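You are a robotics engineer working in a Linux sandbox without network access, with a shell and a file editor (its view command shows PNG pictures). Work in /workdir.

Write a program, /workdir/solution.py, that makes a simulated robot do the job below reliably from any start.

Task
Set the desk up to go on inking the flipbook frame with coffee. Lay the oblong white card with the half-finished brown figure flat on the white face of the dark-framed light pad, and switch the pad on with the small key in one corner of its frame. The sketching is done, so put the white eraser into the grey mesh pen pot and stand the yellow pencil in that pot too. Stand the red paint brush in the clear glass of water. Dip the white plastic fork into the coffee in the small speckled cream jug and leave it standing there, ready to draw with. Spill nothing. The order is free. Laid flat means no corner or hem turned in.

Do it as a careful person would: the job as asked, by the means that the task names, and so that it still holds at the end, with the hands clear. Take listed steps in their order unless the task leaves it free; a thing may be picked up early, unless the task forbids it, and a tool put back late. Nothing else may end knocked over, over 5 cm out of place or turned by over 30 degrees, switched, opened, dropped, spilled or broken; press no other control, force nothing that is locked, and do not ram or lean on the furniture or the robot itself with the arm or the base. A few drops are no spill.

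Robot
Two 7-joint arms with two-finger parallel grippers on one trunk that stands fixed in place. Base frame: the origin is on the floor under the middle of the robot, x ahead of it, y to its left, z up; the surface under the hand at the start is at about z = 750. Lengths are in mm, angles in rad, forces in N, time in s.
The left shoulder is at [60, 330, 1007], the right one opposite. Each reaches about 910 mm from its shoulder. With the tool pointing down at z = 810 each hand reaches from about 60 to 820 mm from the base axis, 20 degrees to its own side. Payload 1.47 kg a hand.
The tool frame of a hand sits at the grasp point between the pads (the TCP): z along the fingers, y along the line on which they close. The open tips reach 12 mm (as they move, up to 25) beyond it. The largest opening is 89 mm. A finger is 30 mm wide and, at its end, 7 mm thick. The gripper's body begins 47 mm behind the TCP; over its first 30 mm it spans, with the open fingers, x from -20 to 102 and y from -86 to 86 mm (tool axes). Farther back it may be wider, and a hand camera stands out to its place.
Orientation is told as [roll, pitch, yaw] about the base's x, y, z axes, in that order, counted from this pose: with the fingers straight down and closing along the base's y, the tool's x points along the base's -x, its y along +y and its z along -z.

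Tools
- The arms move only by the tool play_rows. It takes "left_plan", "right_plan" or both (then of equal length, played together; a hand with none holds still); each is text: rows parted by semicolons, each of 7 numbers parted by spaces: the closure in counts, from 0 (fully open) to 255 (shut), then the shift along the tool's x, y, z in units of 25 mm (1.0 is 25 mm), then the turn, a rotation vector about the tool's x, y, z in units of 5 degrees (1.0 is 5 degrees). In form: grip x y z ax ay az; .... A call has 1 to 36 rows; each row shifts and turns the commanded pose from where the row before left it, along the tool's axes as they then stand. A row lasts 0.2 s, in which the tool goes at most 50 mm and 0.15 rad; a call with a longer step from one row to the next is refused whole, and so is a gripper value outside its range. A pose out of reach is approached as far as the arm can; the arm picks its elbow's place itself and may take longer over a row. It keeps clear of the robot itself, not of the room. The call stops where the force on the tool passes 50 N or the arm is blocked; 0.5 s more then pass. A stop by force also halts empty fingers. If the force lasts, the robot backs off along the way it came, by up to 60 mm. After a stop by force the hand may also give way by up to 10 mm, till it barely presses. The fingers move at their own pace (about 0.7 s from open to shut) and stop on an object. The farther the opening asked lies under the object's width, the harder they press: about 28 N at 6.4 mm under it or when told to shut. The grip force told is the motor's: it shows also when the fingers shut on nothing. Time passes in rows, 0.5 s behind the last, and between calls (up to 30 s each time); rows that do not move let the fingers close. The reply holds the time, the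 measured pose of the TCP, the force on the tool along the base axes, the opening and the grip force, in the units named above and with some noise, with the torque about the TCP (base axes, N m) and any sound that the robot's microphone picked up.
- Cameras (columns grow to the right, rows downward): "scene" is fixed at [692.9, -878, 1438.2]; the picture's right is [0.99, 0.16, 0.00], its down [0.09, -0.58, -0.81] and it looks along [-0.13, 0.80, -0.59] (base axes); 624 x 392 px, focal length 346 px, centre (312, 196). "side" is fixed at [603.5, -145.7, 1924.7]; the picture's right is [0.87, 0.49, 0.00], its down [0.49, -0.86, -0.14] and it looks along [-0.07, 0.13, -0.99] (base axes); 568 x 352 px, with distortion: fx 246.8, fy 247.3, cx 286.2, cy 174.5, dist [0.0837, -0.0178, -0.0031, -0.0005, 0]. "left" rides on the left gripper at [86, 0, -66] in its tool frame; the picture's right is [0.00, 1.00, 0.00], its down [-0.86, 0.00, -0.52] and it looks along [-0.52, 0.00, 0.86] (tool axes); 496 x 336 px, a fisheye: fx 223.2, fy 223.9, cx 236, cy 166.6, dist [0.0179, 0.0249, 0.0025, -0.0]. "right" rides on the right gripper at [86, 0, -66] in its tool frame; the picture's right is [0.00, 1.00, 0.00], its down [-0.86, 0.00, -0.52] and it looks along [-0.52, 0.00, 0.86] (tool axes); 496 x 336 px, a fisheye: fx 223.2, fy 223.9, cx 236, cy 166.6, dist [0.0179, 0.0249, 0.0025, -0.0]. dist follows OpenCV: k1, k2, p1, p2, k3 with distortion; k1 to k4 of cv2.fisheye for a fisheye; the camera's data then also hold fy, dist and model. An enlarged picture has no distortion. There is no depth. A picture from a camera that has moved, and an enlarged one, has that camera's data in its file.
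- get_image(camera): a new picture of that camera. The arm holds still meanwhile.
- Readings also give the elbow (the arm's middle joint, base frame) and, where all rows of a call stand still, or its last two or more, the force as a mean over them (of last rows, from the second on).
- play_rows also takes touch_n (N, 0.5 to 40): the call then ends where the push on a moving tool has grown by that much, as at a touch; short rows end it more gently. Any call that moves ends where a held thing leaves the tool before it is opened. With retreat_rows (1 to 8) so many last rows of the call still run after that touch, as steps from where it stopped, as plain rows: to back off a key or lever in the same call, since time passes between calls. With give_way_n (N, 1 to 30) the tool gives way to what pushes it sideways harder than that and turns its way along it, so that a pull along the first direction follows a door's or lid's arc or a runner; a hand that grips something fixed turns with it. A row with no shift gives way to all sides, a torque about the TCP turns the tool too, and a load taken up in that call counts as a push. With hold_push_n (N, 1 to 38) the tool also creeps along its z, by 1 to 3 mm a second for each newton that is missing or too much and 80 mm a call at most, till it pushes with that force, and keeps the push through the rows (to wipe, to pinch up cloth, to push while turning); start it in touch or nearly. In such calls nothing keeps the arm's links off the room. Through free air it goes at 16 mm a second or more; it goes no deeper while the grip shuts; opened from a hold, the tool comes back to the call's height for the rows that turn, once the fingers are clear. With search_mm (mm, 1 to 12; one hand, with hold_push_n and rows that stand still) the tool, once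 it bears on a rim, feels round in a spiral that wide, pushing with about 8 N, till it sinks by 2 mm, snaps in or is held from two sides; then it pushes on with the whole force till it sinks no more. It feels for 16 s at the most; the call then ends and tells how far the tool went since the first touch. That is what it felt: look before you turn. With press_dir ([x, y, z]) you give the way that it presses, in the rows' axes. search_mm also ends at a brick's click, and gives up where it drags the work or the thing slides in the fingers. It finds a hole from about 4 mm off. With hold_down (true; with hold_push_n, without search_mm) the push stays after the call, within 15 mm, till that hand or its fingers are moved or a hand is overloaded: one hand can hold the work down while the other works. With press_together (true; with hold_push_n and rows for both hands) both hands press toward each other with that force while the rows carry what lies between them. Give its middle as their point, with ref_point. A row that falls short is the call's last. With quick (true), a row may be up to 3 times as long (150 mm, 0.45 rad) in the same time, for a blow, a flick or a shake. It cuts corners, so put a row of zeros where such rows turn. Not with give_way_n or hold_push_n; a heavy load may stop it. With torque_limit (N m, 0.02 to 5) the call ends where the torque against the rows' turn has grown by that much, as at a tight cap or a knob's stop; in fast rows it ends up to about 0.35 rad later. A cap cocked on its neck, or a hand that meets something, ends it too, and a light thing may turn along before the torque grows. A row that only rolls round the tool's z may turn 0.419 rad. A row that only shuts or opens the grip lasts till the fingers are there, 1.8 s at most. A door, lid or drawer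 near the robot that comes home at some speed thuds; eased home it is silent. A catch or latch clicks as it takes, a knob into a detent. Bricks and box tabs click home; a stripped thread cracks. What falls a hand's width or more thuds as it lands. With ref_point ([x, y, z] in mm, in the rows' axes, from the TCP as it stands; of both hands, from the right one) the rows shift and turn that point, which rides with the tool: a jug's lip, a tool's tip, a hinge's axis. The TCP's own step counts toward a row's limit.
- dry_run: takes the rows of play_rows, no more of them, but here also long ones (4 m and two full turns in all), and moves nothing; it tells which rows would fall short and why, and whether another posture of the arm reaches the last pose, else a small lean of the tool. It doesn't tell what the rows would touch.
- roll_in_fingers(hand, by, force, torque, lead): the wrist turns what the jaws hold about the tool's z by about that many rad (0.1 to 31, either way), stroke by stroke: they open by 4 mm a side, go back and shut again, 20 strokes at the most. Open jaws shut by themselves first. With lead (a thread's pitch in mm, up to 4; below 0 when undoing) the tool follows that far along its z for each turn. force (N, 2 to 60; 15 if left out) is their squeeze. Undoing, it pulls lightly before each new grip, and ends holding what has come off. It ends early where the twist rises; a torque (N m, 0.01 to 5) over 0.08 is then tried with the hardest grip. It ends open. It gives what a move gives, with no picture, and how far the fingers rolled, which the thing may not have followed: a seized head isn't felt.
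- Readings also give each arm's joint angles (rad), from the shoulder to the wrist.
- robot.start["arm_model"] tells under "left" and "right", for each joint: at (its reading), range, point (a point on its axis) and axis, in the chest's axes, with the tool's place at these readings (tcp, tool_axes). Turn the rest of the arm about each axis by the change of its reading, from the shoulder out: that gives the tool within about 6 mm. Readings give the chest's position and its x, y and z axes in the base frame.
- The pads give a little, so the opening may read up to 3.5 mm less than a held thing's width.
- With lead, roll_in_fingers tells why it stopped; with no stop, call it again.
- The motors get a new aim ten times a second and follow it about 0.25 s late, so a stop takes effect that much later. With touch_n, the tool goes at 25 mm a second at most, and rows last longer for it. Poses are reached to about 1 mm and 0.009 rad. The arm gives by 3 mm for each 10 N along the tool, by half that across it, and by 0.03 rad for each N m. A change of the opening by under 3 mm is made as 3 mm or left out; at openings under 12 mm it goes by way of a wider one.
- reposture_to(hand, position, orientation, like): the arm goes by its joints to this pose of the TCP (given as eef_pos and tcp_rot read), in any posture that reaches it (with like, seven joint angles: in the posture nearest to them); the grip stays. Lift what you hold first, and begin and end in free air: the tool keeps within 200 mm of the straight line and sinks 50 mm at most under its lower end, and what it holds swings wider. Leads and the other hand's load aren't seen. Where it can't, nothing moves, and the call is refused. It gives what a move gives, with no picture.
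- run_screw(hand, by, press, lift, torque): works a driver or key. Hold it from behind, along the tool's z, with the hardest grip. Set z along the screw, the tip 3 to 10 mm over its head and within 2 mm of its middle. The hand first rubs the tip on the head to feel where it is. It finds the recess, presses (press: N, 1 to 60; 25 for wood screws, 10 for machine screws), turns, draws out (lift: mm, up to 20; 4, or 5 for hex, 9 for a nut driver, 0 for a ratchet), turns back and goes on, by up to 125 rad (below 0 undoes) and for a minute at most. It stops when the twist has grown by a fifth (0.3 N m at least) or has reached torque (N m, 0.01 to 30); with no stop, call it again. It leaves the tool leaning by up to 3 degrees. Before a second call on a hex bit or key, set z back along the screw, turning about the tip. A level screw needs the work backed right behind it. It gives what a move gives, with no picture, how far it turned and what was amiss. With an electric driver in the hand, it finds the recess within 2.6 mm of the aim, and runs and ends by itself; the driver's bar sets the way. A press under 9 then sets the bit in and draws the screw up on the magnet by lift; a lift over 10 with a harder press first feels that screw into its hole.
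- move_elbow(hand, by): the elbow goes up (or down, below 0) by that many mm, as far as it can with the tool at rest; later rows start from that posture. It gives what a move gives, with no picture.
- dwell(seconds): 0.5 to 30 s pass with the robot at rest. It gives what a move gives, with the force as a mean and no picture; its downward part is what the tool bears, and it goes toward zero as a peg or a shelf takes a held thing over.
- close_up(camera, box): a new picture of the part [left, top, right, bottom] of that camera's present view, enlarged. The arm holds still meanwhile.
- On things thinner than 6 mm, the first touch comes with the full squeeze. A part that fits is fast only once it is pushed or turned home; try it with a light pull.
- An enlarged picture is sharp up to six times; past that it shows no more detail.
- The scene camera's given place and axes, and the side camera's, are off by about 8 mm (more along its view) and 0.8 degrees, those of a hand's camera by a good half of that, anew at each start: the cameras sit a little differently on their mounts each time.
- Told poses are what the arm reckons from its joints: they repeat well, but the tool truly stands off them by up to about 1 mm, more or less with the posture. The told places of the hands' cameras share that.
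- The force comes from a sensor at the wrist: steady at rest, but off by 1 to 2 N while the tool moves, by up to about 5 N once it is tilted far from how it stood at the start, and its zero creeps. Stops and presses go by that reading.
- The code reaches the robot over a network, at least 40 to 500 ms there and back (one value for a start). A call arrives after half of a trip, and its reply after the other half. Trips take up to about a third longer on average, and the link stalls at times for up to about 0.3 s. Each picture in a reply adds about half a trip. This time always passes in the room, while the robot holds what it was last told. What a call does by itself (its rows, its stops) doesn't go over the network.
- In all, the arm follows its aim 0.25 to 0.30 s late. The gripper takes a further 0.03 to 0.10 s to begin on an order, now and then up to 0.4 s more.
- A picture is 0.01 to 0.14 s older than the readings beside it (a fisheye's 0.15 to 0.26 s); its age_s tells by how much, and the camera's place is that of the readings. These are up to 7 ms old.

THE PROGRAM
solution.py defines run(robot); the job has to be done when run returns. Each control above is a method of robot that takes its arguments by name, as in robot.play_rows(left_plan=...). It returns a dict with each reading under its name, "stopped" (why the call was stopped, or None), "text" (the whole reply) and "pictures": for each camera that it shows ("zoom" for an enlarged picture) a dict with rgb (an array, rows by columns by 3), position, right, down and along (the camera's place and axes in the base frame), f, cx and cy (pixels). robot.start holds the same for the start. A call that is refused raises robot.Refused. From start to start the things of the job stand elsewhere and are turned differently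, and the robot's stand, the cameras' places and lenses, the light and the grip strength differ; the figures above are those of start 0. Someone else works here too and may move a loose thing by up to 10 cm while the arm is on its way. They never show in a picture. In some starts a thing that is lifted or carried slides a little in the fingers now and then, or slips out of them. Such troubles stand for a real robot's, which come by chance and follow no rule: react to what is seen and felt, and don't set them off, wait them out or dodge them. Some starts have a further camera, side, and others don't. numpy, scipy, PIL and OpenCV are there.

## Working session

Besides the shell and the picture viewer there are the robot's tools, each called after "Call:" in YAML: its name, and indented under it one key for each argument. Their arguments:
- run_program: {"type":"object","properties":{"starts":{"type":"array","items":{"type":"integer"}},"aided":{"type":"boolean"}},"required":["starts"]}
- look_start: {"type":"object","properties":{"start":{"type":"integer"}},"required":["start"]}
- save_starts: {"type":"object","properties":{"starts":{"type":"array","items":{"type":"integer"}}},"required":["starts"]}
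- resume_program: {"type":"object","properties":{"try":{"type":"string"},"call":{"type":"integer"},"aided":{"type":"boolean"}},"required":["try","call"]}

Start 0 reads:
clock: 0.0
left_eef_pos: [377.8, 100.7, 1106.6]
left_tcp_rot: [0.0, 0.001, -0.002]
left_wrist_force: [0.0, 0.0, 0.0]
left_torque: [0.0, 0.0, 0.0]
left_grip_width: 88.8
left_gripper_force: 0.0
left_joint angles: [0.85, -0.288, -0.187, 1.93, -0.052, 1.496, -2.468]
left_elbow: [45.0, 361.9, 1303.0]
right_eef_pos: [362.8, -146.1, 1083.1]
right_tcp_rot: [-0.002, 0.0, 0.002]
right_wrist_force: [0.0, 0.0, 0.0]
right_torque: [0.0, 0.0, 0.0]
right_grip_width: 88.8
right_gripper_force: 0.1
right_joint angles: [1.026, -0.456, -0.372, 2.11, -0.162, 1.463, -2.435]
right_elbow: [32.0, -412.9, 1292.0]
chest position: [-0.0, 0.0, 1007.0]
chest axes: [[1.0, -0.0002, 0.0], [0.0002, 1.0, 0.0], [0.0, 0.0, 1.0]]
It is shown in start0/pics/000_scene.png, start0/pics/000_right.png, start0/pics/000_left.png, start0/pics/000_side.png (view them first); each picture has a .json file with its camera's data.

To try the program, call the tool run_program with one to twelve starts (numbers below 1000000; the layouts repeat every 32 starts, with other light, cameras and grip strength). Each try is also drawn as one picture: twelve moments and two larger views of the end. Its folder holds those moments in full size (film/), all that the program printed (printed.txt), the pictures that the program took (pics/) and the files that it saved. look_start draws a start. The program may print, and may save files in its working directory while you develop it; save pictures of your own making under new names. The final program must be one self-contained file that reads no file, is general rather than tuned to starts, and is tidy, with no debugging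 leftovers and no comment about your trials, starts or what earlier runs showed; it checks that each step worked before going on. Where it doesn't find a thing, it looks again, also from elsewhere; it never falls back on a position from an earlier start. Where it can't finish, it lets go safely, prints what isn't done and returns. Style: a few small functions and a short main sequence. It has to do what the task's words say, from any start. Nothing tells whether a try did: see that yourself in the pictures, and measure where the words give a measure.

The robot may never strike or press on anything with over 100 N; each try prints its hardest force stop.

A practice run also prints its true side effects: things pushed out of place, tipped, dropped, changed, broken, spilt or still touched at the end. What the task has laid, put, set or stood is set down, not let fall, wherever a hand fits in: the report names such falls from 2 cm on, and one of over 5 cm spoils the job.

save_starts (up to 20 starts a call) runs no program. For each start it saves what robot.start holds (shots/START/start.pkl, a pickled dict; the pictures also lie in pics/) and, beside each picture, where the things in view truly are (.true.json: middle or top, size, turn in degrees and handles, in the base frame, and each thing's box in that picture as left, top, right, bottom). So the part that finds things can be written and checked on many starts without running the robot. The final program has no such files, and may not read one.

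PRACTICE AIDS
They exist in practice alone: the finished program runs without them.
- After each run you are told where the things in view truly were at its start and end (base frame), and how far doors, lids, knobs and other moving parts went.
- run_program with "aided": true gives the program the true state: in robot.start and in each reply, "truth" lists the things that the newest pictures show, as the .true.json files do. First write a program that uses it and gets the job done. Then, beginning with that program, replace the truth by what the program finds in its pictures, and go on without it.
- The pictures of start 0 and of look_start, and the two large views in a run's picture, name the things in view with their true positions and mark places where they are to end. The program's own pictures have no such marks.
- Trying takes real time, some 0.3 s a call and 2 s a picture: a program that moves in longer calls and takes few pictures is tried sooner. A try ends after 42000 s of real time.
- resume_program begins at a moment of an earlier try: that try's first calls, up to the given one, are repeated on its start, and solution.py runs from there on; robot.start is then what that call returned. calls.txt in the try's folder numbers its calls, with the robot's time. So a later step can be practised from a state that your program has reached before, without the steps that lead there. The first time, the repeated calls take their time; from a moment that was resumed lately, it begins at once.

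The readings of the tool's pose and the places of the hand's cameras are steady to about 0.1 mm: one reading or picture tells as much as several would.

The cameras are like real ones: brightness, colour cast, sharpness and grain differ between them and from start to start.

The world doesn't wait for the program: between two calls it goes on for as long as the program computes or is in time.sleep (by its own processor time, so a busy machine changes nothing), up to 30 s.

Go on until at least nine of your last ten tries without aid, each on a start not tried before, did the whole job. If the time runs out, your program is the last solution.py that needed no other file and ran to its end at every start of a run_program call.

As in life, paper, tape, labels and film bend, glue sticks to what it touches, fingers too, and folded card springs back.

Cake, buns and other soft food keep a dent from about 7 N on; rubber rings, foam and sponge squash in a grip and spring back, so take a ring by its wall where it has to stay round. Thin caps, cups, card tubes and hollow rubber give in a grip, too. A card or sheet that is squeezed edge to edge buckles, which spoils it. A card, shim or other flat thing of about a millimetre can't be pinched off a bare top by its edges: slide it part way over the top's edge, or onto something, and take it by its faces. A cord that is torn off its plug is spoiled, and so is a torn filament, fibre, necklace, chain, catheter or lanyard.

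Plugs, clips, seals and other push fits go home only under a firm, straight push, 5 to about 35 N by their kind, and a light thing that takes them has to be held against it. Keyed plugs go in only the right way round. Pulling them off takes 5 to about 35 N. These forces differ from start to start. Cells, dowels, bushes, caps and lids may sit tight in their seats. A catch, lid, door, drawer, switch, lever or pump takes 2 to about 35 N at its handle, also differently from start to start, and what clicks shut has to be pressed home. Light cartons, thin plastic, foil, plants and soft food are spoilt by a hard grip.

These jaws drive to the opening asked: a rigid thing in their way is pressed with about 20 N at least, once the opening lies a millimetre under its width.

```bash
cd /workdir; ls -laR . | head -50; cat start0/pics/*.json; nproc; free -g; python3 -V; pip list 2>/dev/null
```

```text
.:
total 16
drwxr-xr-x  4 agent agent 4096 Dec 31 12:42 .
drwxr-xr-x 22 root  root  4096 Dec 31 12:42 ..
drwxr-xr-x  2 agent agent 4096 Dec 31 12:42 pics
drwxr-xr-x  3 agent agent 4096 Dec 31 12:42 start0

./pics:
total 8
drwxr-xr-x 2 agent agent 4096 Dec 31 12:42 .
drwxr-xr-x 4 agent agent 4096 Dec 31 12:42 ..

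./start0:
total 12
drwxr-xr-x 3 agent agent 4096 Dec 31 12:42 .
drwxr-xr-x 4 agent agent 4096 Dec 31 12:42 ..
drwxr-xr-x 2 agent agent 4096 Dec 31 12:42 pics

./start0/pics:
total 1252
drwxr-xr-x 2 agent agent   4096 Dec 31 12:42 .
drwxr-xr-x 3 agent agent   4096 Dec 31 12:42 ..
-rw-r--r-- 1 agent agent    266 Jan  1  1970 000_left.json
-rw-r--r-- 1 agent agent 276686 Jan  1  1970 000_left.png
-rw-r--r-- 1 agent agent    269 Jan  1  1970 000_right.json
-rw-r--r-- 1 agent agent 256584 Jan  1  1970 000_right.png
-rw-r--r-- 1 agent agent    196 Jan  1  1970 000_scene.json
-rw-r--r-- 1 agent agent 429810 Jan  1  1970 000_scene.png
-rw-r--r-- 1 agent agent    274 Jan  1  1970 000_side.json
-rw-r--r-- 1 agent agent 287846 Jan  1  1970 000_side.png
{"position": [291.8, 100.6, 1173.7], "right": [0.002, 1.0, 0.0007], "down": [0.8565, -0.0021, 0.5161], "along": [0.5161, -0.0005, -0.8566], "f": 223.2, "cx": 236.0, "cy": 166.6, "fy": 223.9, "dist": [0.0179, 0.0249, 0.0025, -0.0], "model": "fisheye", "age_s": 0.164}{"position": [275.8, -146.8, 1149.7], "right": [-0.0008, 1.0, -0.0019], "down": [0.8563, 0.0016, 0.5165], "along": [0.5165, -0.0012, -0.8563], "f": 223.2, "cx": 236.0, "cy": 166.6, "fy": 223.9, "dist": [0.0179, 0.0249, 0.0025, -0.0], "model": "fisheye", "age_s": 0.207}{"position": [692.9, -878.0, 1438.2], "right": [0.9877, 0.1565, 0.0], "down": [0.0926, -0.5843, -0.8063], "along": [-0.1262, 0.7963, -0.5916], "f": 346.3, "cx": 312.0, "cy": 196.0, "age_s": 0.032}{"position": [603.5, -145.7, 1924.7], "right": [0.8711, 0.4911, 0.0], "down": [0.486, -0.862, -0.1442], "along": [-0.0708, 0.1256, -0.9895], "f": 246.8, "cx": 286.2, "cy": 174.5, "fy": 247.3, "dist": [0.0837, -0.0178, -0.0031, -0.0005, 0], "model": "radial", "age_s": 0.036}2
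               total        used        free      shared  buff/cache   available
Mem:               3           0           3           0           0           3
Swap:              0           0           0
Python 3.13.15
```

View /workdir/start0/pics/000_scene.png

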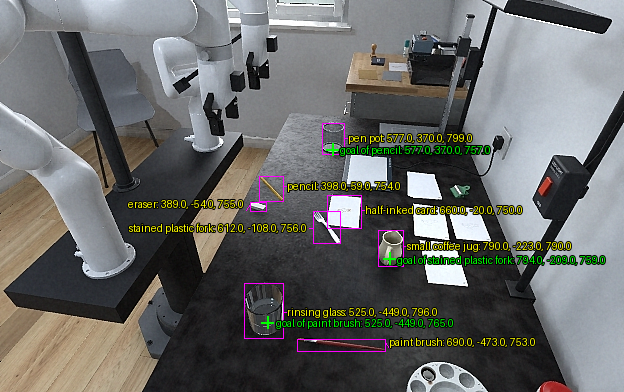

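View /workdir/start0/pics/000_side.png

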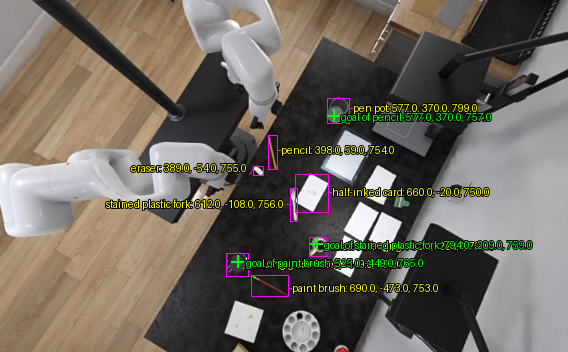

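View /workdir/start0/pics/000_left.png

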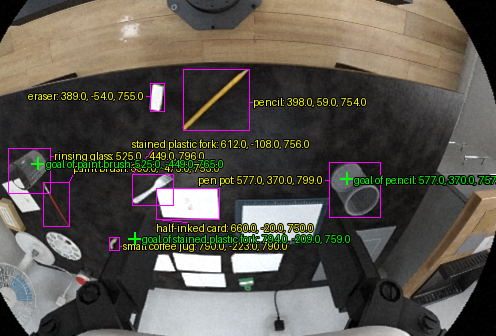

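View /workdir/start0/pics/000_right.png

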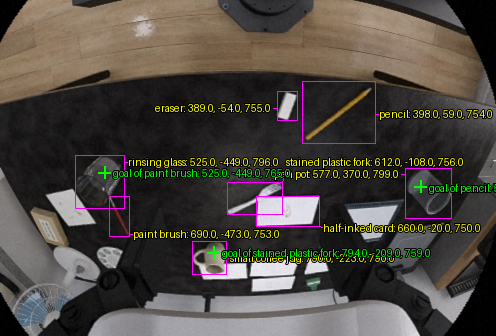

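Call:
save_starts:
  starts: [0,1,2,3,4,5,6,7,8,9,10,11,12,13,14,15,16,17,18,19]

```text
shots/0: start.pkl, pics/000_scene.true.json, pics/000_right.true.json, pics/000_left.true.json, pics/000_side.true.json
shots/1: start.pkl, pics/000_scene.true.json, pics/000_right.true.json, pics/000_left.true.json, pics/000_side.true.json
shots/2: start.pkl, pics/000_scene.true.json, pics/000_right.true.json, pics/000_left.true.json, pics/000_side.true.json
shots/3: start.pkl, pics/000_scene.true.json, pics/000_right.true.json, pics/000_left.true.json, pics/000_side.true.json
shots/4: start.pkl, pics/000_scene.true.json, pics/000_right.true.json, pics/000_left.true.json, pics/000_side.true.json
shots/5: start.pkl, pics/000_scene.true.json, pics/000_right.true.json, pics/000_left.true.json, pics/000_side.true.json
shots/6: start.pkl, pics/000_scene.true.json, pics/000_right.true.json, pics/000_left.true.json, pics/000_side.true.json
shots/7: start.pkl, pics/000_scene.true.json, pics/000_right.true.json, pics/000_left.true.json, pics/000_side.true.json
shots/8: start.pkl, pics/000_scene.true.json, pics/000_right.true.json, pics/000_left.true.json, pics/000_side.true.json
shots/9: start.pkl, pics/000_scene.true.json, pics/000_right.true.json, pics/000_left.true.json, pics/000_side.true.json
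shots/10: start.pkl, pics/000_scene.true.json, pics/000_right.true.json, pics/000_left.true.json, pics/000_side.true.json
shots/11: start.pkl, pics/000_scene.true.json, pics/000_right.true.json, pics/000_left.true.json, pics/000_side.true.json
shots/12: start.pkl, pics/000_scene.true.json, pics/000_right.true.json, pics/000_left.true.json, pics/000_side.true.json
shots/13: start.pkl, pics/000_scene.true.json, pics/000_right.true.json, pics/000_left.true.json, pics/000_side.true.json
shots/14: start.pkl, pics/000_scene.true.json, pics/000_right.true.json, pics/000_left.true.json, pics/000_side.true.json
shots/15: start.pkl, pics/000_scene.true.json, pics/000_right.true.json, pics/000_left.true.json, pics/000_side.true.json
shots/16: start.pkl, pics/000_scene.true.json, pics/000_right.true.json, pics/000_left.true.json, pics/000_side.true.json
shots/17: start.pkl, pics/000_scene.true.json, pics/000_right.true.json, pics/000_left.true.json, pics/000_side.true.json
shots/18: start.pkl, pics/000_scene.true.json, pics/000_right.true.json, pics/000_left.true.json, pics/000_side.true.json
shots/19: start.pkl, pics/000_scene.true.json, pics/000_right.true.json, pics/000_left.true.json, pics/000_side.true.json
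```

```bash
cd /workdir; mkdir -p dev view; cat > dev/summ.py <<'E'
import json,glob,sys,pickle,numpy as np
def truth(s):
    T={}
    for f in glob.glob(f'/workdir/shots/{s}/pics/*.true.json'):
        for t in json.load(open(f))['things']: T[t['name']]=t
    return T
if __name__=='__main__':
  for s in sorted(int(p.split('/')[-1]) for p in glob.glob('/workdir/shots/*')):
    T=truth(s); d=pickle.load(open(f'/workdir/shots/{s}/start.pkl','rb'))
    print('==',s,list(d['pictures']),d['chest position'],d['left_eef_pos'],d['right_eef_pos'],d['pictures']['scene']['position'])
    print('  ', ' | '.join(f"{n.split()[-1]} {[int(x) for x in t.get('centre',t.get('top'))]} {int(t.get('yaw',0))}" for n,t in sorted(T.items())))
E
python3 dev/summ.py
python3 -c "
from PIL import Image
for cam in ['scene','side']:
  for k in range(2):
    W=Image.new('RGB',(624*3,392*3))
    for i in range(9):
        W.paste(Image.open(f'shots/{k*9+i}/pics/000_{cam}.png'),(624*(i%3),392*(i//3)))
    W.save(f'view/{cam}{k}.png')
"
```

```text
== 0 ['scene', 'right', 'left', 'side'] [-0.0, 0.0, 1007.0] [377.8, 100.7, 1106.6] [362.8, -146.1, 1083.1] [ 692.9 -878.  1438.2]
   eraser [389, -54, 755] -15 | card [660, -20, 750] 0 | face [725, 220, 759] -90 | brush [690, -473, 753] 3 | pot [577, 370, 799] -101 | pencil [398, 59, 754] -48 | glass [525, -449, 796] 51 | jug [790, -223, 790] -104 | fork [612, -108, 756] -54
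== 1 ['scene', 'right', 'left', 'side'] [0.0, -0.1, 1006.8] [364.9, 142.2, 1121.6] [335.0, -202.9, 1165.4] [ 377.3  701.4 1597.1]
   eraser [449, 130, 755] -168 | card [660, -20, 750] 0 | face [725, 220, 759] -90 | brush [751, -455, 753] -82 | pot [437, 309, 799] 127 | pencil [486, -38, 754] 140 | glass [609, -430, 796] -177 | jug [677, -260, 790] 108 | fork [437, -206, 756] -143
== 2 ['scene', 'right', 'left', 'side'] [-0.0, 0.2, 1007.0] [377.4, 104.9, 1069.9] [366.8, -282.3, 1102.5] [ 766.2 -701.5 1735.5]
   eraser [569, 30, 755] 21 | card [660, -70, 750] 0 | face [725, 170, 759] -90 | brush [617, -552, 753] -134 | pot [505, 118, 799] -152 | pencil [570, -93, 754] -149 | glass [409, -506, 796] -50 | jug [680, -410, 790] -98 | fork [848, -272, 756] -1
== 3 ['scene', 'right', 'left', 'side'] [0.1, -0.1, 1007.0] [350.8, 174.6, 1146.7] [369.3, -129.9, 1132.3] [ 461.4  552.1 1751.2]
   eraser [422, -148, 755] 39 | card [660, -20, 750] 0 | face [725, 220, 759] -90 | brush [709, -427, 753] 29 | pot [622, 418, 799] -137 | pencil [568, 197, 754] -74 | glass [462, -259, 796] 134 | jug [886, -351, 790] 61 | fork [408, 9, 756] 104
== 4 ['scene', 'right', 'left', 'side'] [-0.1, -0.0, 1007.0] [432.4, 165.1, 1061.7] [354.0, -166.8, 1115.5] [ 879.9 -908.1 2035.4]
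   eraser [647, -128, 755] -150 | card [710, -20, 750] 0 | face [775, 220, 759] -90 | brush [709, -280, 753] 178 | pot [558, 458, 799] -1 | pencil [443, 176, 754] -127 | glass [560, -558, 796] -148 | jug [811, 16, 790] 79 | fork [442, -247, 756] 151
== 5 ['scene', 'right', 'left', 'side'] [-0.0, 0.1, 1006.9] [432.0, 165.5, 1062.0] [383.7, -258.3, 1124.3] [ 760.6  722.5 1513.3]
   eraser [530, 117, 755] -80 | card [660, -71, 750] 0 | pad [725, 170, 754] -90 | face [725, 170, 759] -90 | brush [752, -443, 753] -33 | pot [371, 306, 799] 118 | pencil [742, -77, 754] -14 | glass [542, -530, 796] -55 | jug [617, -243, 790] -88 | fork [416, -287, 756] -107
== 6 ['scene', 'right', 'left', 'side'] [-0.1, 0.1, 1006.9] [355.7, 163.7, 1107.0] [403.6, -227.1, 1070.9] [ 856.8 -592.2 1823.7]
   eraser [377, 131, 755] -91 | card [660, -20, 750] 0 | face [725, 220, 759] -90 | brush [748, -466, 753] -57 | pot [448, 396, 799] -108 | pencil [788, 21, 754] -17 | glass [396, -455, 796] -42 | jug [899, -337, 790] 70 | fork [579, -141, 756] -113
== 7 ['scene', 'right', 'left', 'side'] [-0.2, -0.0, 1007.0] [371.7, 123.6, 1124.5] [390.9, -248.7, 1116.1] [1013.7 -762.5 1592.3]
   eraser [561, -152, 755] 58 | card [660, -20, 750] 0 | face [725, 220, 759] -90 | brush [830, -317, 753] -166 | pot [466, 322, 799] 20 | pencil [379, -125, 754] -129 | glass [554, -507, 796] -94 | jug [792, -107, 790] 172 | fork [550, -349, 756] 174
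== 8 ['scene', 'right', 'left', 'side'] [-0.0, 0.1, 1007.1] [379.6, 96.3, 1132.1] [384.1, -258.3, 1079.1] [ 967.  -628.8 1828. ]
   eraser [451, -49, 755] -102 | card [660, -70, 750] 0 | face [725, 170, 759] -90 | brush [757, -471, 753] -15 | pot [400, 410, 799] 31 | pencil [404, -177, 754] -175 | glass [424, -617, 796] -44 | jug [804, -184, 790] -88 | fork [600, -132, 756] -156
== 9 ['scene', 'right', 'left', 'side'] [-0.2, 0.0, 1007.3] [371.6, 122.7, 1151.4] [366.7, -137.9, 1114.3] [ 681.1 -820.3 1506.5]
   eraser [637, 42, 756] -15 | card [710, -20, 750] 0 | face [775, 220, 759] -90 | brush [792, -321, 753] -14 | pot [542, 445, 799] 141 | pencil [510, 171, 754] -69 | glass [598, -431, 796] -67 | jug [794, -212, 790] -99 | fork [556, -224, 756] -153
== 10 ['scene', 'right', 'left', 'side'] [-0.0, -0.0, 1007.1] [381.5, 88.3, 1109.7] [378.7, -265.4, 1125.2] [ 666.9 -724.  1710. ]
   eraser [370, -31, 755] 101 | card [660, -70, 750] 0 | face [725, 170, 759] -90 | brush [641, -311, 753] 36 | pot [410, 270, 799] 84 | pencil [448, -110, 754] -91 | glass [552, -467, 796] -172 | jug [808, -47, 790] 25 | fork [396, -290, 755] -179
== 11 ['scene', 'right', 'left', 'side'] [-0.1, -0.0, 1007.0] [369.9, 127.4, 1147.0] [412.8, -209.3, 1085.7] [ 859.3  763.  1513.1]
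   eraser [634, -114, 755] -71 | card [710, -72, 750] 0 | face [775, 170, 759] -90 | brush [796, -412, 753] -157 | pot [695, 359, 799] -46 | pencil [600, -18, 754] 10 | glass [726, -278, 796] -2 | jug [841, -149, 790] -143 | fork [582, -366, 756] -86
== 12 ['scene', 'right', 'left', 'side'] [0.0, 0.0, 1006.9] [370.9, 125.6, 1130.9] [411.8, -210.7, 1060.4] [ 754.5 -596.4 1720.7]
   eraser [407, -11, 755] 81 | card [560, -20, 750] 0 | face [625, 220, 759] -90 | brush [695, -381, 753] 11 | pot [356, 225, 799] -20 | pencil [710, -39, 754] 2 | glass [436, -512, 796] 54 | jug [636, -263, 790] -36 | fork [516, -126, 756] -175
== 13 ['scene', 'right', 'left', 'side'] [0.0, 0.1, 1007.0] [378.6, 102.0, 1079.8] [333.0, -205.9, 1121.1] [  783.4 -1370.9  2098.4]
   eraser [512, -121, 755] -37 | card [610, -20, 750] 0 | face [675, 220, 759] -90 | brush [680, -465, 753] 119 | pot [541, 42, 799] -101 | pencil [363, 50, 754] 101 | glass [361, -202, 796] 106 | jug [606, -285, 790] 34 | fork [735, -24, 756] 67
== 14 ['scene', 'right', 'left', 'side'] [0.1, 0.1, 1007.0] [359.0, 156.2, 1098.5] [429.1, -173.4, 1074.7] [ 609.8 -692.4 1708.5]
   eraser [258, 4, 755] 27 | card [510, 30, 750] 0 | pad [575, 270, 754] -90 | face [575, 270, 759] -90 | brush [780, -333, 753] -126 | pot [358, 343, 799] -150 | pencil [372, 116, 754] 33 | glass [447, -454, 796] 6 | jug [598, -252, 790] -6 | fork [583, -59, 756] 131
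== 15 ['scene', 'right', 'left', 'side'] [0.0, -0.0, 1007.0] [371.5, 125.1, 1098.3] [353.7, -168.0, 1154.6] [ 575.7 -763.6 1605.3]
   eraser [373, 104, 755] 66 | card [610, -20, 750] 0 | face [675, 220, 759] -90 | brush [805, -332, 753] 101 | pot [476, 271, 799] 57 | pencil [541, -23, 754] 44 | glass [355, -311, 796] -10 | jug [585, -350, 790] -123 | fork [352, -132, 756] 49
== 16 ['scene', 'right', 'left', 'side'] [0.0, 0.1, 1007.1] [365.8, 140.4, 1087.5] [355.3, -164.5, 1154.2] [ 900.2 1029.9 1598. ]
   eraser [491, -176, 755] 1 | card [710, -20, 750] 0 | face [775, 220, 759] -90 | brush [635, -180, 753] 162 | pot [457, 300, 799] -50 | pencil [614, -59, 754] 84 | glass [578, -539, 796] -74 | jug [809, -114, 790] 65 | fork [622, -251, 756] -174
== 17 ['scene', 'right', 'left', 'side'] [0.1, -0.0, 1007.0] [367.8, 135.5, 1097.8] [420.1, -193.9, 1081.1] [ 859.5 -809.3 1565.3]
   eraser [600, 28, 755] 90 | card [660, -20, 750] 0 | face [725, 220, 759] -90 | brush [591, -346, 753] 81 | pot [384, 365, 799] -126 | pencil [562, -79, 754] 35 | glass [602, -504, 796] 91 | jug [779, -79, 790] 142 | fork [416, -279, 756] -4
== 18 ['scene', 'right', 'left', 'side'] [-0.1, 0.1, 1007.0] [437.4, 150.6, 1061.5] [350.5, -175.1, 1131.8] [ 965.  -661.8 1636.8]
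   eraser [383, -216, 755] -84 | card [660, -70, 750] 0 | pad [725, 170, 754] -90 | face [725, 170, 759] -90 | brush [806, -403, 753] -44 | pot [569, 120, 799] -17 | pencil [469, 59, 754] 95 | glass [567, -382, 796] -94 | jug [776, -76, 790] 6 | fork [519, -252, 756] -109
== 19 ['scene', 'right', 'left', 'side'] [-0.1, 0.1, 1007.0] [380.8, 92.2, 1134.4] [329.1, -212.9, 1153.5] [ 889.1 -597.8 1740.6]
   eraser [518, -46, 755] -156 | card [610, -70, 750] 0 | face [675, 170, 759] -90 | brush [671, -476, 753] 70 | pot [598, 384, 799] -9 | pencil [471, 45, 754] 147 | glass [475, -486, 796] 132 | jug [734, -166, 790] -71 | fork [385, -304, 756] -6
```

View /workdir/view/scene0.png

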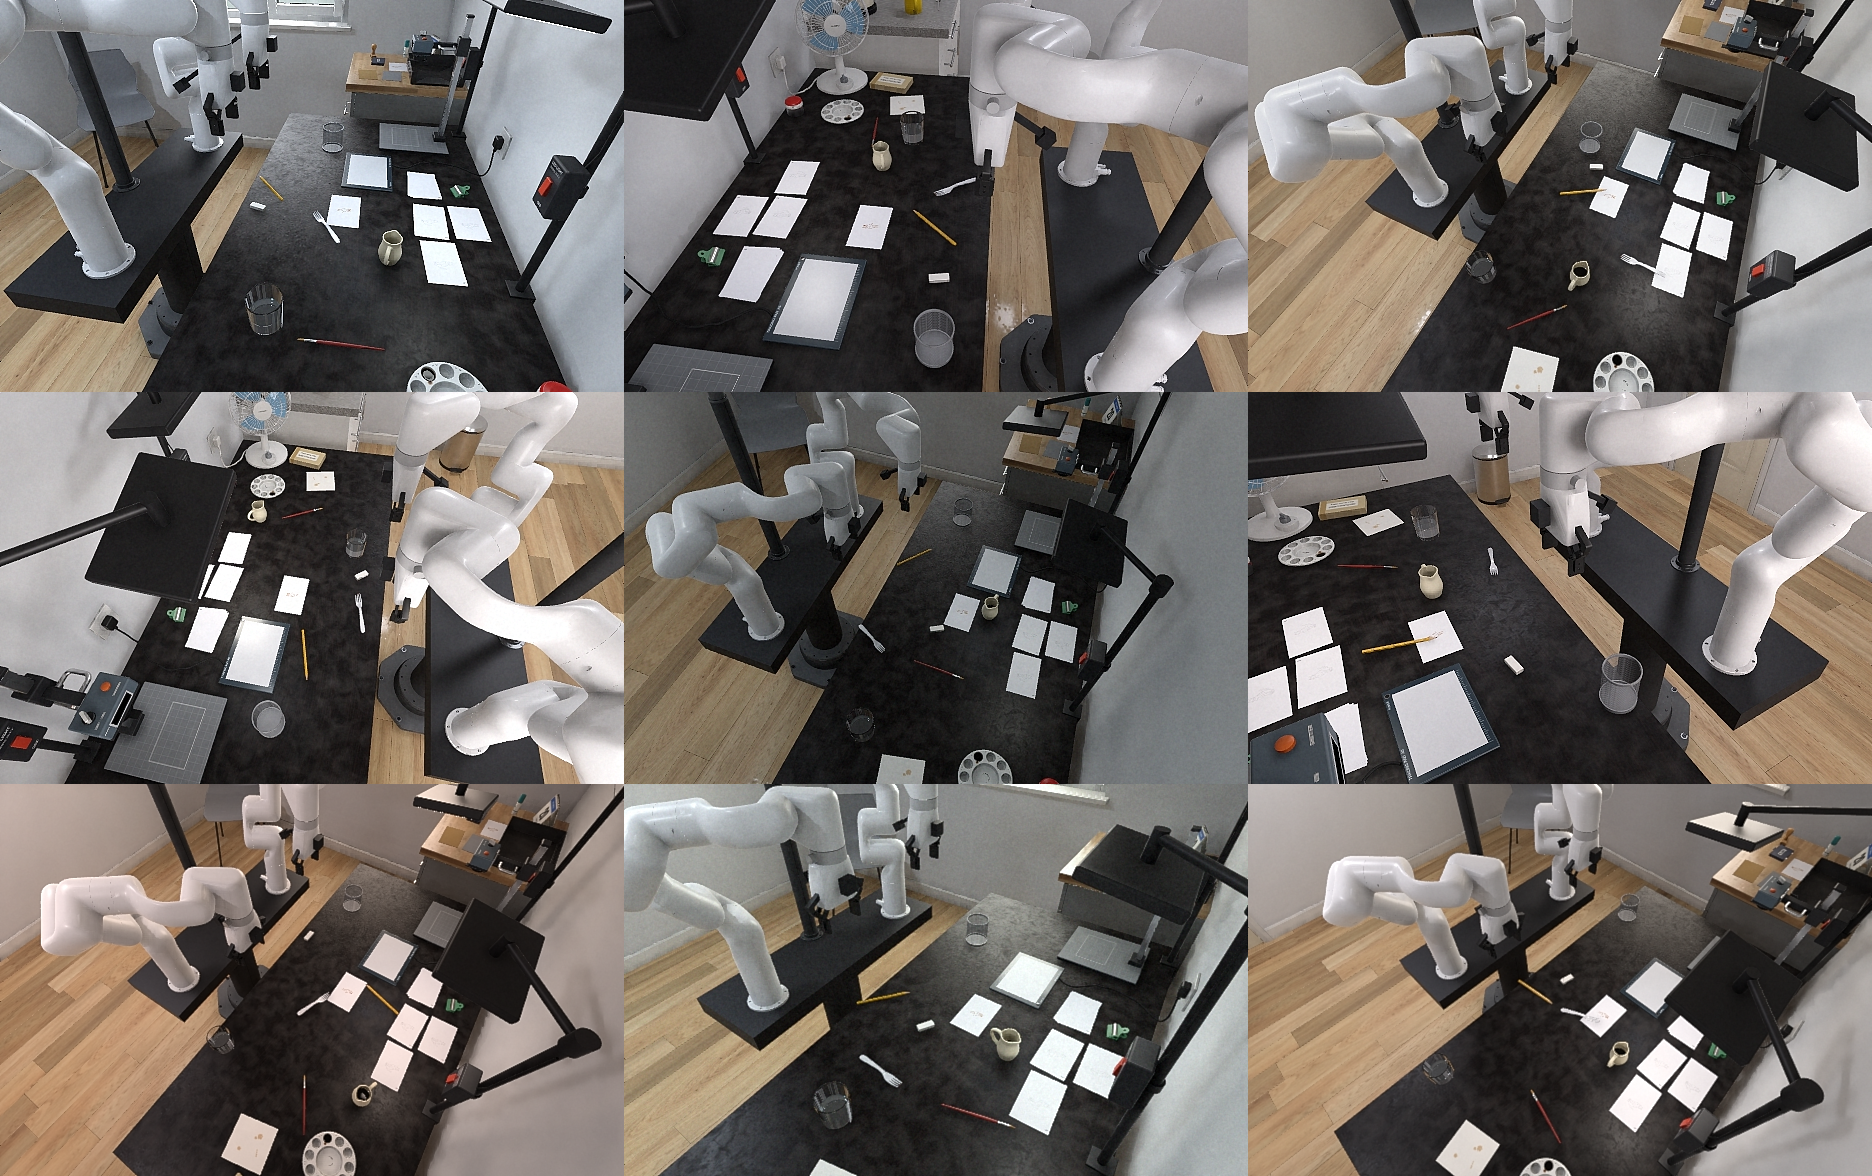

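View /workdir/view/side0.png

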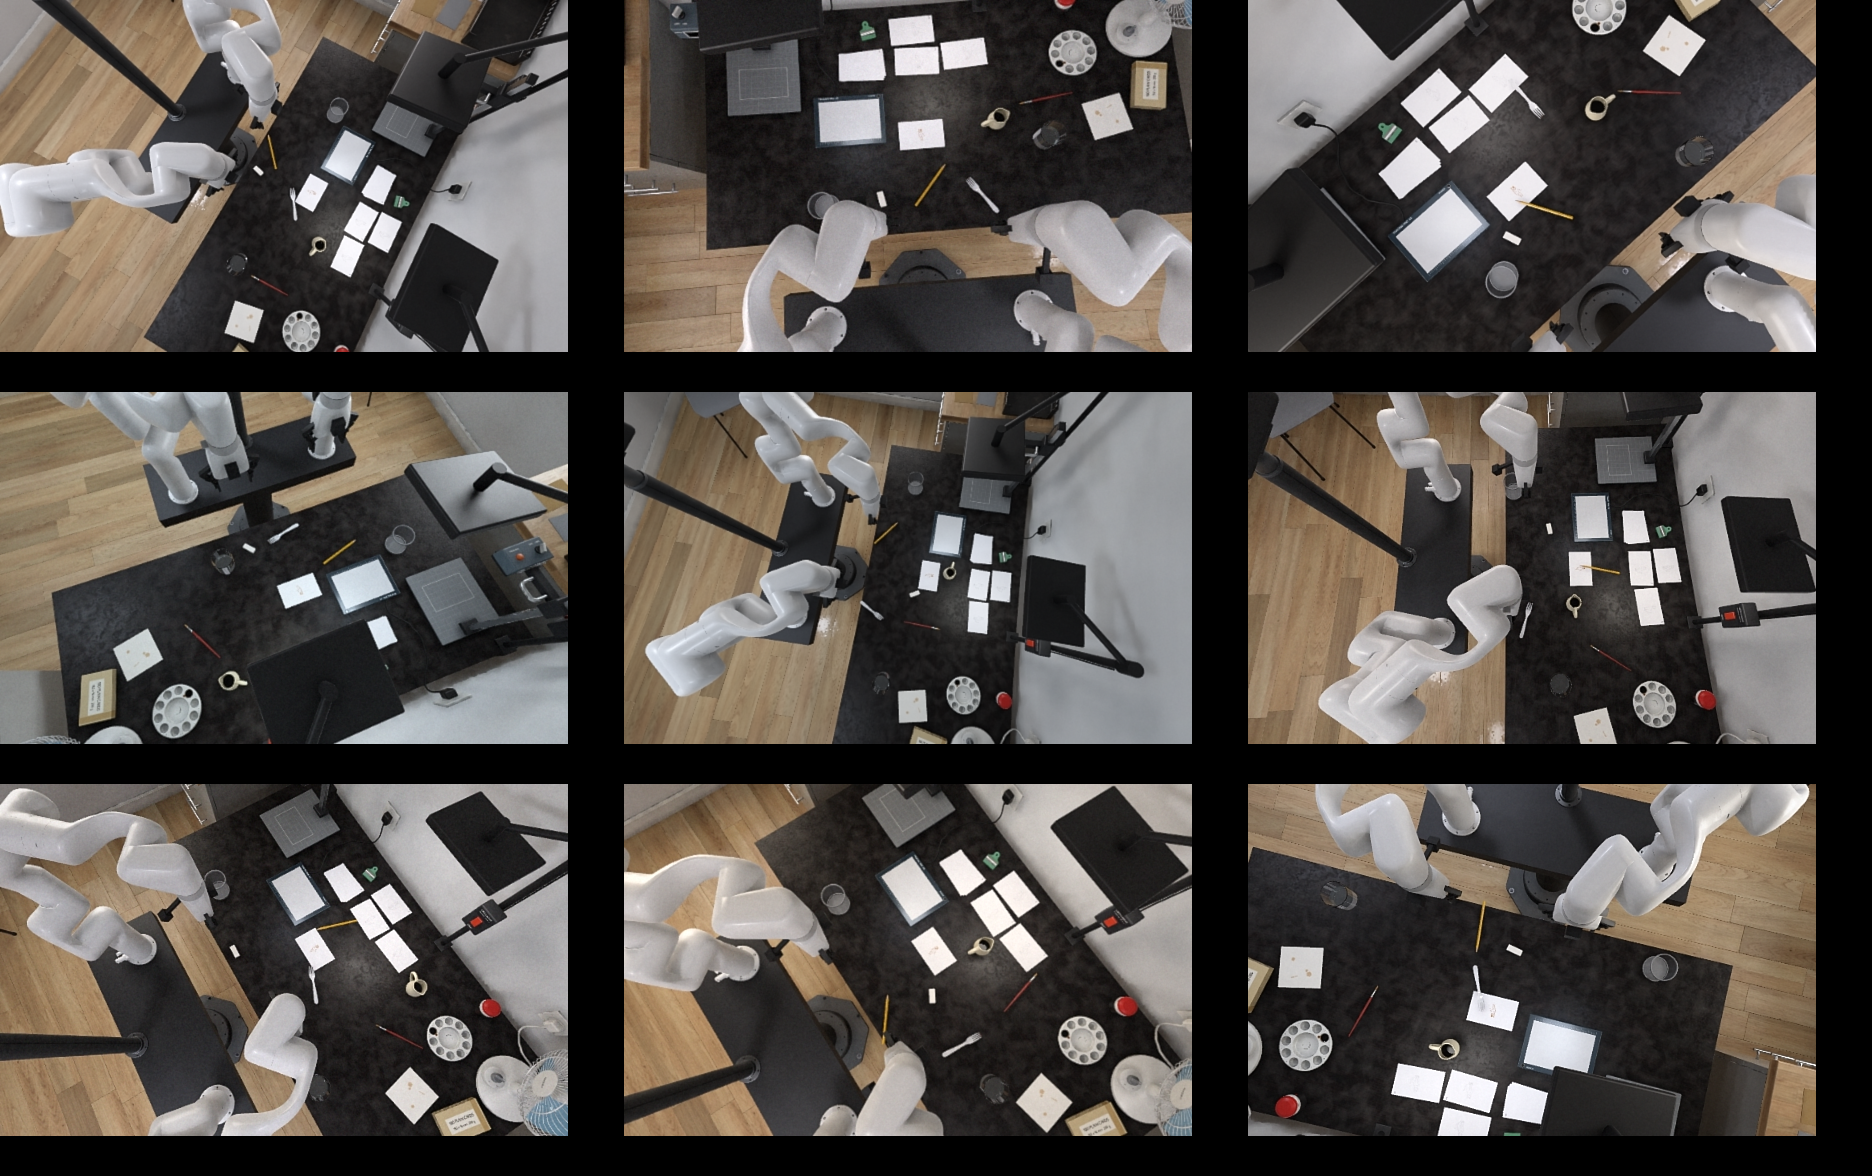

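```bash
cd /workdir; cat > dev/lib0.py <<'E'
import numpy as np, cv2, pickle
from scipy.spatial.transform import Rotation as Rot
R0=np.diag([-1.,1.,-1.])
def rpy2R(r): return Rot.from_euler('xyz',r).as_matrix()@R0
def R2rpy(R): return Rot.from_matrix(R@R0).as_euler('xyz')
class Bot:
    def __init__(s,robot):
        s.r=robot; s.last=dict(robot.start); s.grip={'left':0,'right':0}
    def call(s,name,**k):
        o=getattr(s.r,name)(**k); s.last.update(o); return o
    def pose(s,h): return np.array(s.last[h+'_eef_pos']),rpy2R(s.last[h+'_tcp_rot'])
    def rows(s,h,p1,R1=None,grip=None,step=45,astep=0.14,frm=None):
        p,R=frm or s.pose(h); R1=R if R1 is None else R1
        if grip is not None: s.grip[h]=grip
        rv=Rot.from_matrix(R.T@R1).as_rotvec(); d=np.array(p1,float)-p
        n=max(1,int(np.ceil(max(np.linalg.norm(d)/step,np.linalg.norm(rv)/astep))))
        out=[]
        for i in range(n):
            Ri=R@Rot.from_rotvec(rv*i/n).as_matrix()
            out.append(' '.join([str(int(s.grip[h]))]+['%.4f'%v for v in (*(Ri.T@d/n/25),*np.degrees(rv/n)/5)]))
        return out
    def move(s,h,p1,R1=None,grip=None,step=45,astep=0.14,**k):
        rows=s.rows(h,p1,R1,grip,step,astep)
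        for i in range(0,len(rows),36):
            o=s.call('play_rows',**{h+'_plan':';'.join(rows[i:i+36])},**k)
            if o['stopped']: break
        print('move',h,np.round(p1,1),'->',o[h+'_eef_pos'],o[h+'_tcp_rot'],o['stopped'],'F',o[h+'_wrist_force'],'w',o[h+'_grip_width'],'q',o[h+'_joint angles'],'t',o['clock'],list(o['pictures']))
        return o
def project(c,P):
    d=np.atleast_2d(P)-c['position']; x=d@c['right']; y=d@c['down']; z=d@c['along']
    m=c.get('model')
    if m=='fisheye':
        r=np.hypot(x,y)+1e-9; t=np.arctan2(r,z); k=c['dist']; td=t*(1+k[0]*t**2+k[1]*t**4+k[2]*t**6+k[3]*t**8); a=x/r*td; b=y/r*td
    else:
        a=x/z;b=y/z
        if m=='radial':
            k=c['dist']; r2=a*a+b*b; f=1+k[0]*r2+k[1]*r2*r2+k[4]*r2**3
            a,b=a*f+2*k[2]*a*b+k[3]*(r2+2*a*a), b*f+k[2]*(r2+2*b*b)+2*k[3]*a*b
    return np.stack([c['f']*a+c['cx'],c.get('fy',c['f'])*b+c['cy']],-1)
E
cat dev/lib0.py > solution.py; cat >> solution.py <<'E'
def run(robot):
    b=Bot(robot)
    print([a for a in dir(robot) if not a.startswith('_')])
    print(robot.start.get('truth'))
    def zoom(cam,P,half):
        c=b.call('get_image',camera=cam)['pictures'][cam]
        u,v=project(c,np.array(P,float))[0]
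        o=b.call('close_up',camera=cam,box=[int(u-half*1.48),int(v-half),int(u+half*1.48),int(v+half)])
        z=o['pictures']['zoom']; print({k:(v if k!='rgb' else v.shape) for k,v in z.items()}); print(o['text'][:300])
    o=b.move('left',[740,220,930],rpy2R([0,0.3,0])); print(o['text'])
    zoom('left',[725,220,759],90)
    zoom('left',[800,110,759],30)
    zoom('left',[577,370,799],50)
    b.move('left',[450,300,1100],rpy2R([0,0,0]))
    b.move('right',[700,-150,950],rpy2R([0,0.3,0]))
    zoom('right',[660,-20,750],60)
    zoom('right',[612,-108,750],70)
    zoom('right',[790,-223,800],50)
    b.move('right',[650,-450,950],rpy2R([0,0.3,0]))
    zoom('right',[525,-449,800],70)
    zoom('right',[690,-473,753],90)
    b.move('right',[600,-600,1150],rpy2R([0,0,-1.57]))
    for g in (0,128,200,255):
        b.move('right',b.pose('right')[0],None,grip=g)
        zoom('scene',[600,-600,1200],90)
E
```

```text
(no output)
```

Call:
run_program:
  starts: [0]
  aided: true

```text
start 0: the program crashed; ended at 22 s after 18 calls; force stops 0; side effects: none; picture: runs/002_start0/film.png
truly, at the start (base frame, mm): half-inked card middle [660.0, -20.0, 750.0], its own corners [[612.0, 56.0, 750.0], [612.0, -96.0, 750.0], [708.0, -96.0, 750.0], [708.0, 56.0, 750.0]], 100% lying open; light pad face top [725.0, 220.0, 759.0], turned -90.0 degrees; eraser middle [389.0, -54.0, 755.0], turned -15.0 degrees; pen pot middle [577.0, 370.0, 799.0], turned -101.0 degrees; pencil middle [398.0, 59.0, 754.0], turned -48.0 degrees; paint brush middle [690.0, -473.0, 753.0], turned 3.0 degrees; rinsing glass middle [525.0, -449.0, 796.0], turned 51.0 degrees; stained plastic fork middle [612.0, -108.0, 756.0], turned -54.0 degrees; small coffee jug middle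 [790.0, -223.0, 790.0], turned -104.0 degrees
truly, at the end (base frame, mm): half-inked card middle [660.0, -20.0, 750.0], its own corners [[612.0, 56.0, 750.0], [612.0, -96.0, 750.0], [708.0, -96.0, 750.0], [708.0, 56.0, 750.0]], 100% lying open; light pad face top [725.0, 220.0, 759.0], turned -90.0 degrees; light pad power key middle [803.0, 117.0, 759.0], slid to -0.0 (shut 0.0, open 2.0); eraser middle [389.0, -54.0, 755.0], turned -15.0 degrees; pen pot middle [577.0, 370.0, 799.0], turned -101.0 degrees; pencil middle [398.0, 59.0, 754.0], turned -48.0 degrees; paint brush middle [690.0, -473.0, 753.0], turned 3.0 degrees; rinsing glass middle [525.0, -449.0, 796.0], turned 51.0 degrees; stained plastic fork middle [612.0, -108.0, 756.0], turned -54.0 degrees; small coffee jug middle [790.0, -223.0, 790.0], turned -104.0 degrees; paper napkin middle [670.0, -650.0, 750.0], its own corners [[593.0, -600.0, 750.0], [620.0, -727.0, 750.0], [747.0, -700.0, 751.0], [720.0, -573.0, 751.0]], 100% lying open; paint palette middle [900.0, -560.0, 757.0], turned -90.0 degrees; wrapped pack of cards middle [760.0, -790.0, 762.0], turned -10.0 degrees; pencil sketch card middle [936.0, -192.0, 750.0], its own corners [[884.0, -119.0, 750.0], [892.0, -271.0, 750.0], [988.0, -266.0, 750.0], [980.0, -114.0, 750.0]], 100% lying open; desk fan vanes middle [953.0, -758.0, 1015.0], turned to 0.0 degrees (shut 0.0, open 180.0); light pad middle [725.0, 220.0, 754.0], turned -90.0 degrees
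truly, parts that move: lens flap turns from 0 (shut) to 150 (open) degrees: 0 at the start, 0 to 0 on the way, 0 at the end; light pad power key slides from 0 (shut) to 2 (open) mm: -0 at the start, -0 to -0 on the way, -0 at the end; key lamp switch turns from -8 (shut) to 8 (open) degrees: 8 at the start, 8 to 8 on the way, 8 at the end; desk fan speed dial turns from 0 (shut) to 120 (open) degrees: 0 at the start, 0 to 0 on the way, 0 at the end; desk fan vanes turns from 0 (shut) to 180 (open) degrees: 0 at the start, 0 to 0 on the way, 0 at the end
: array([8.0e-04, 1.0e+00, 2.7e-03]), 'down': array([ 0.9562, -0.0015,  0.2929]), 'along': array([ 0.2929,  0.0024, -0.9562]), 'f': 404.2, 'cx': -120.2, 'cy': 475.0, 'age_s': 0.18, 'rgb': (496, 496, 3)}
1.81 times; it has an f, cx and cy of its own
move left [ 450  300 1100] -> [449.5, 300.1, 1100.9] [-0.004, -0.002, 0.0] None F [-0.3, 0.4, 0.5] w 88.8 q [0.216, -0.295, -0.117, 1.957, -0.031, 1.475, -3.035] t 10.2 []
move right [ 700 -150  950] -> [657.0, -150.2, 967.1] [0.002, 0.26, 0.003] None F [-0.2, 0.4, 0.4] w 88.8 q [0.34, 1.075, -0.401, 0.379, 0.408, 1.97, -2.937] t 13.1 []
{'position': array([ 589.9, -151.6, 1052.7]), 'right': array([-2.1e-03,  1.0e+00,  5.0e-04]), 'down': array([0.9607, 0.0019, 0.2777]), 'along': array([ 0.2777,  0.0011, -0.9607]), 'f': 481.2, 'cx': -0.2, 'cy': 281.4, 'age_s': 0.198, 'rgb': (496, 496, 3)}
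2.16 times; it has an f, cx and cy of its own
{'position': array([ 589.9, -151.6, 1052.7]), 'right': array([-2.1e-03,  1.0e+00,  5.0e-04]), 'down': array([0.9607, 0.002 , 0.2777]), 'along': array([ 0.2777,  0.0011, -0.9607]), 'f': 443.8, 'cx': 162.0, 'cy': 365.3, 'age_s': 0.217, 'rgb': (496, 496, 3)}
1.99 times; it has an f, cx and cy of its own
{'position': array([ 589.9, -151.6, 1052.7]), 'right': array([-2.1e-03,  1.0e+00,  5.0e-04]), 'down': array([0.9607, 0.002 , 0.2777]), 'along': array([ 0.2777,  0.0011, -0.9607]), 'f': 601.8, 'cx': 425.6, 'cy': -30.3, 'age_s': 0.217, 'rgb': (496, 496, 3)}
2.70 times; it has an f, cx and cy of its own
move right [ 650 -450  950] -> [649.3, -451.6, 949.8] [-0.002, 0.304, -0.003] None F [0.3, -0.1, 0.3] w 88.8 q [-0.541, 1.002, 0.955, 0.785, -0.737, 1.909, -3.06] t 20.3 []
Traceback (most recent call last):
  File "solution.py", line 59, in run
    zoom('right',[525,-449,800],70)
    ~~~~^^^^^^^^^^^^^^^^^^^^^^^^^^^
  File "solution.py", line 47, in zoom
    o=b.call('close_up',camera=cam,box=[int(u-half*1.48),int(v-half),int(u+half*1.48),int(v+half)])
  File "solution.py", line 10, in call
    o=getattr(s.r,name)(**k); s.last.update(o); return o
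Refused: -13 is not a number from 0 to 336
```

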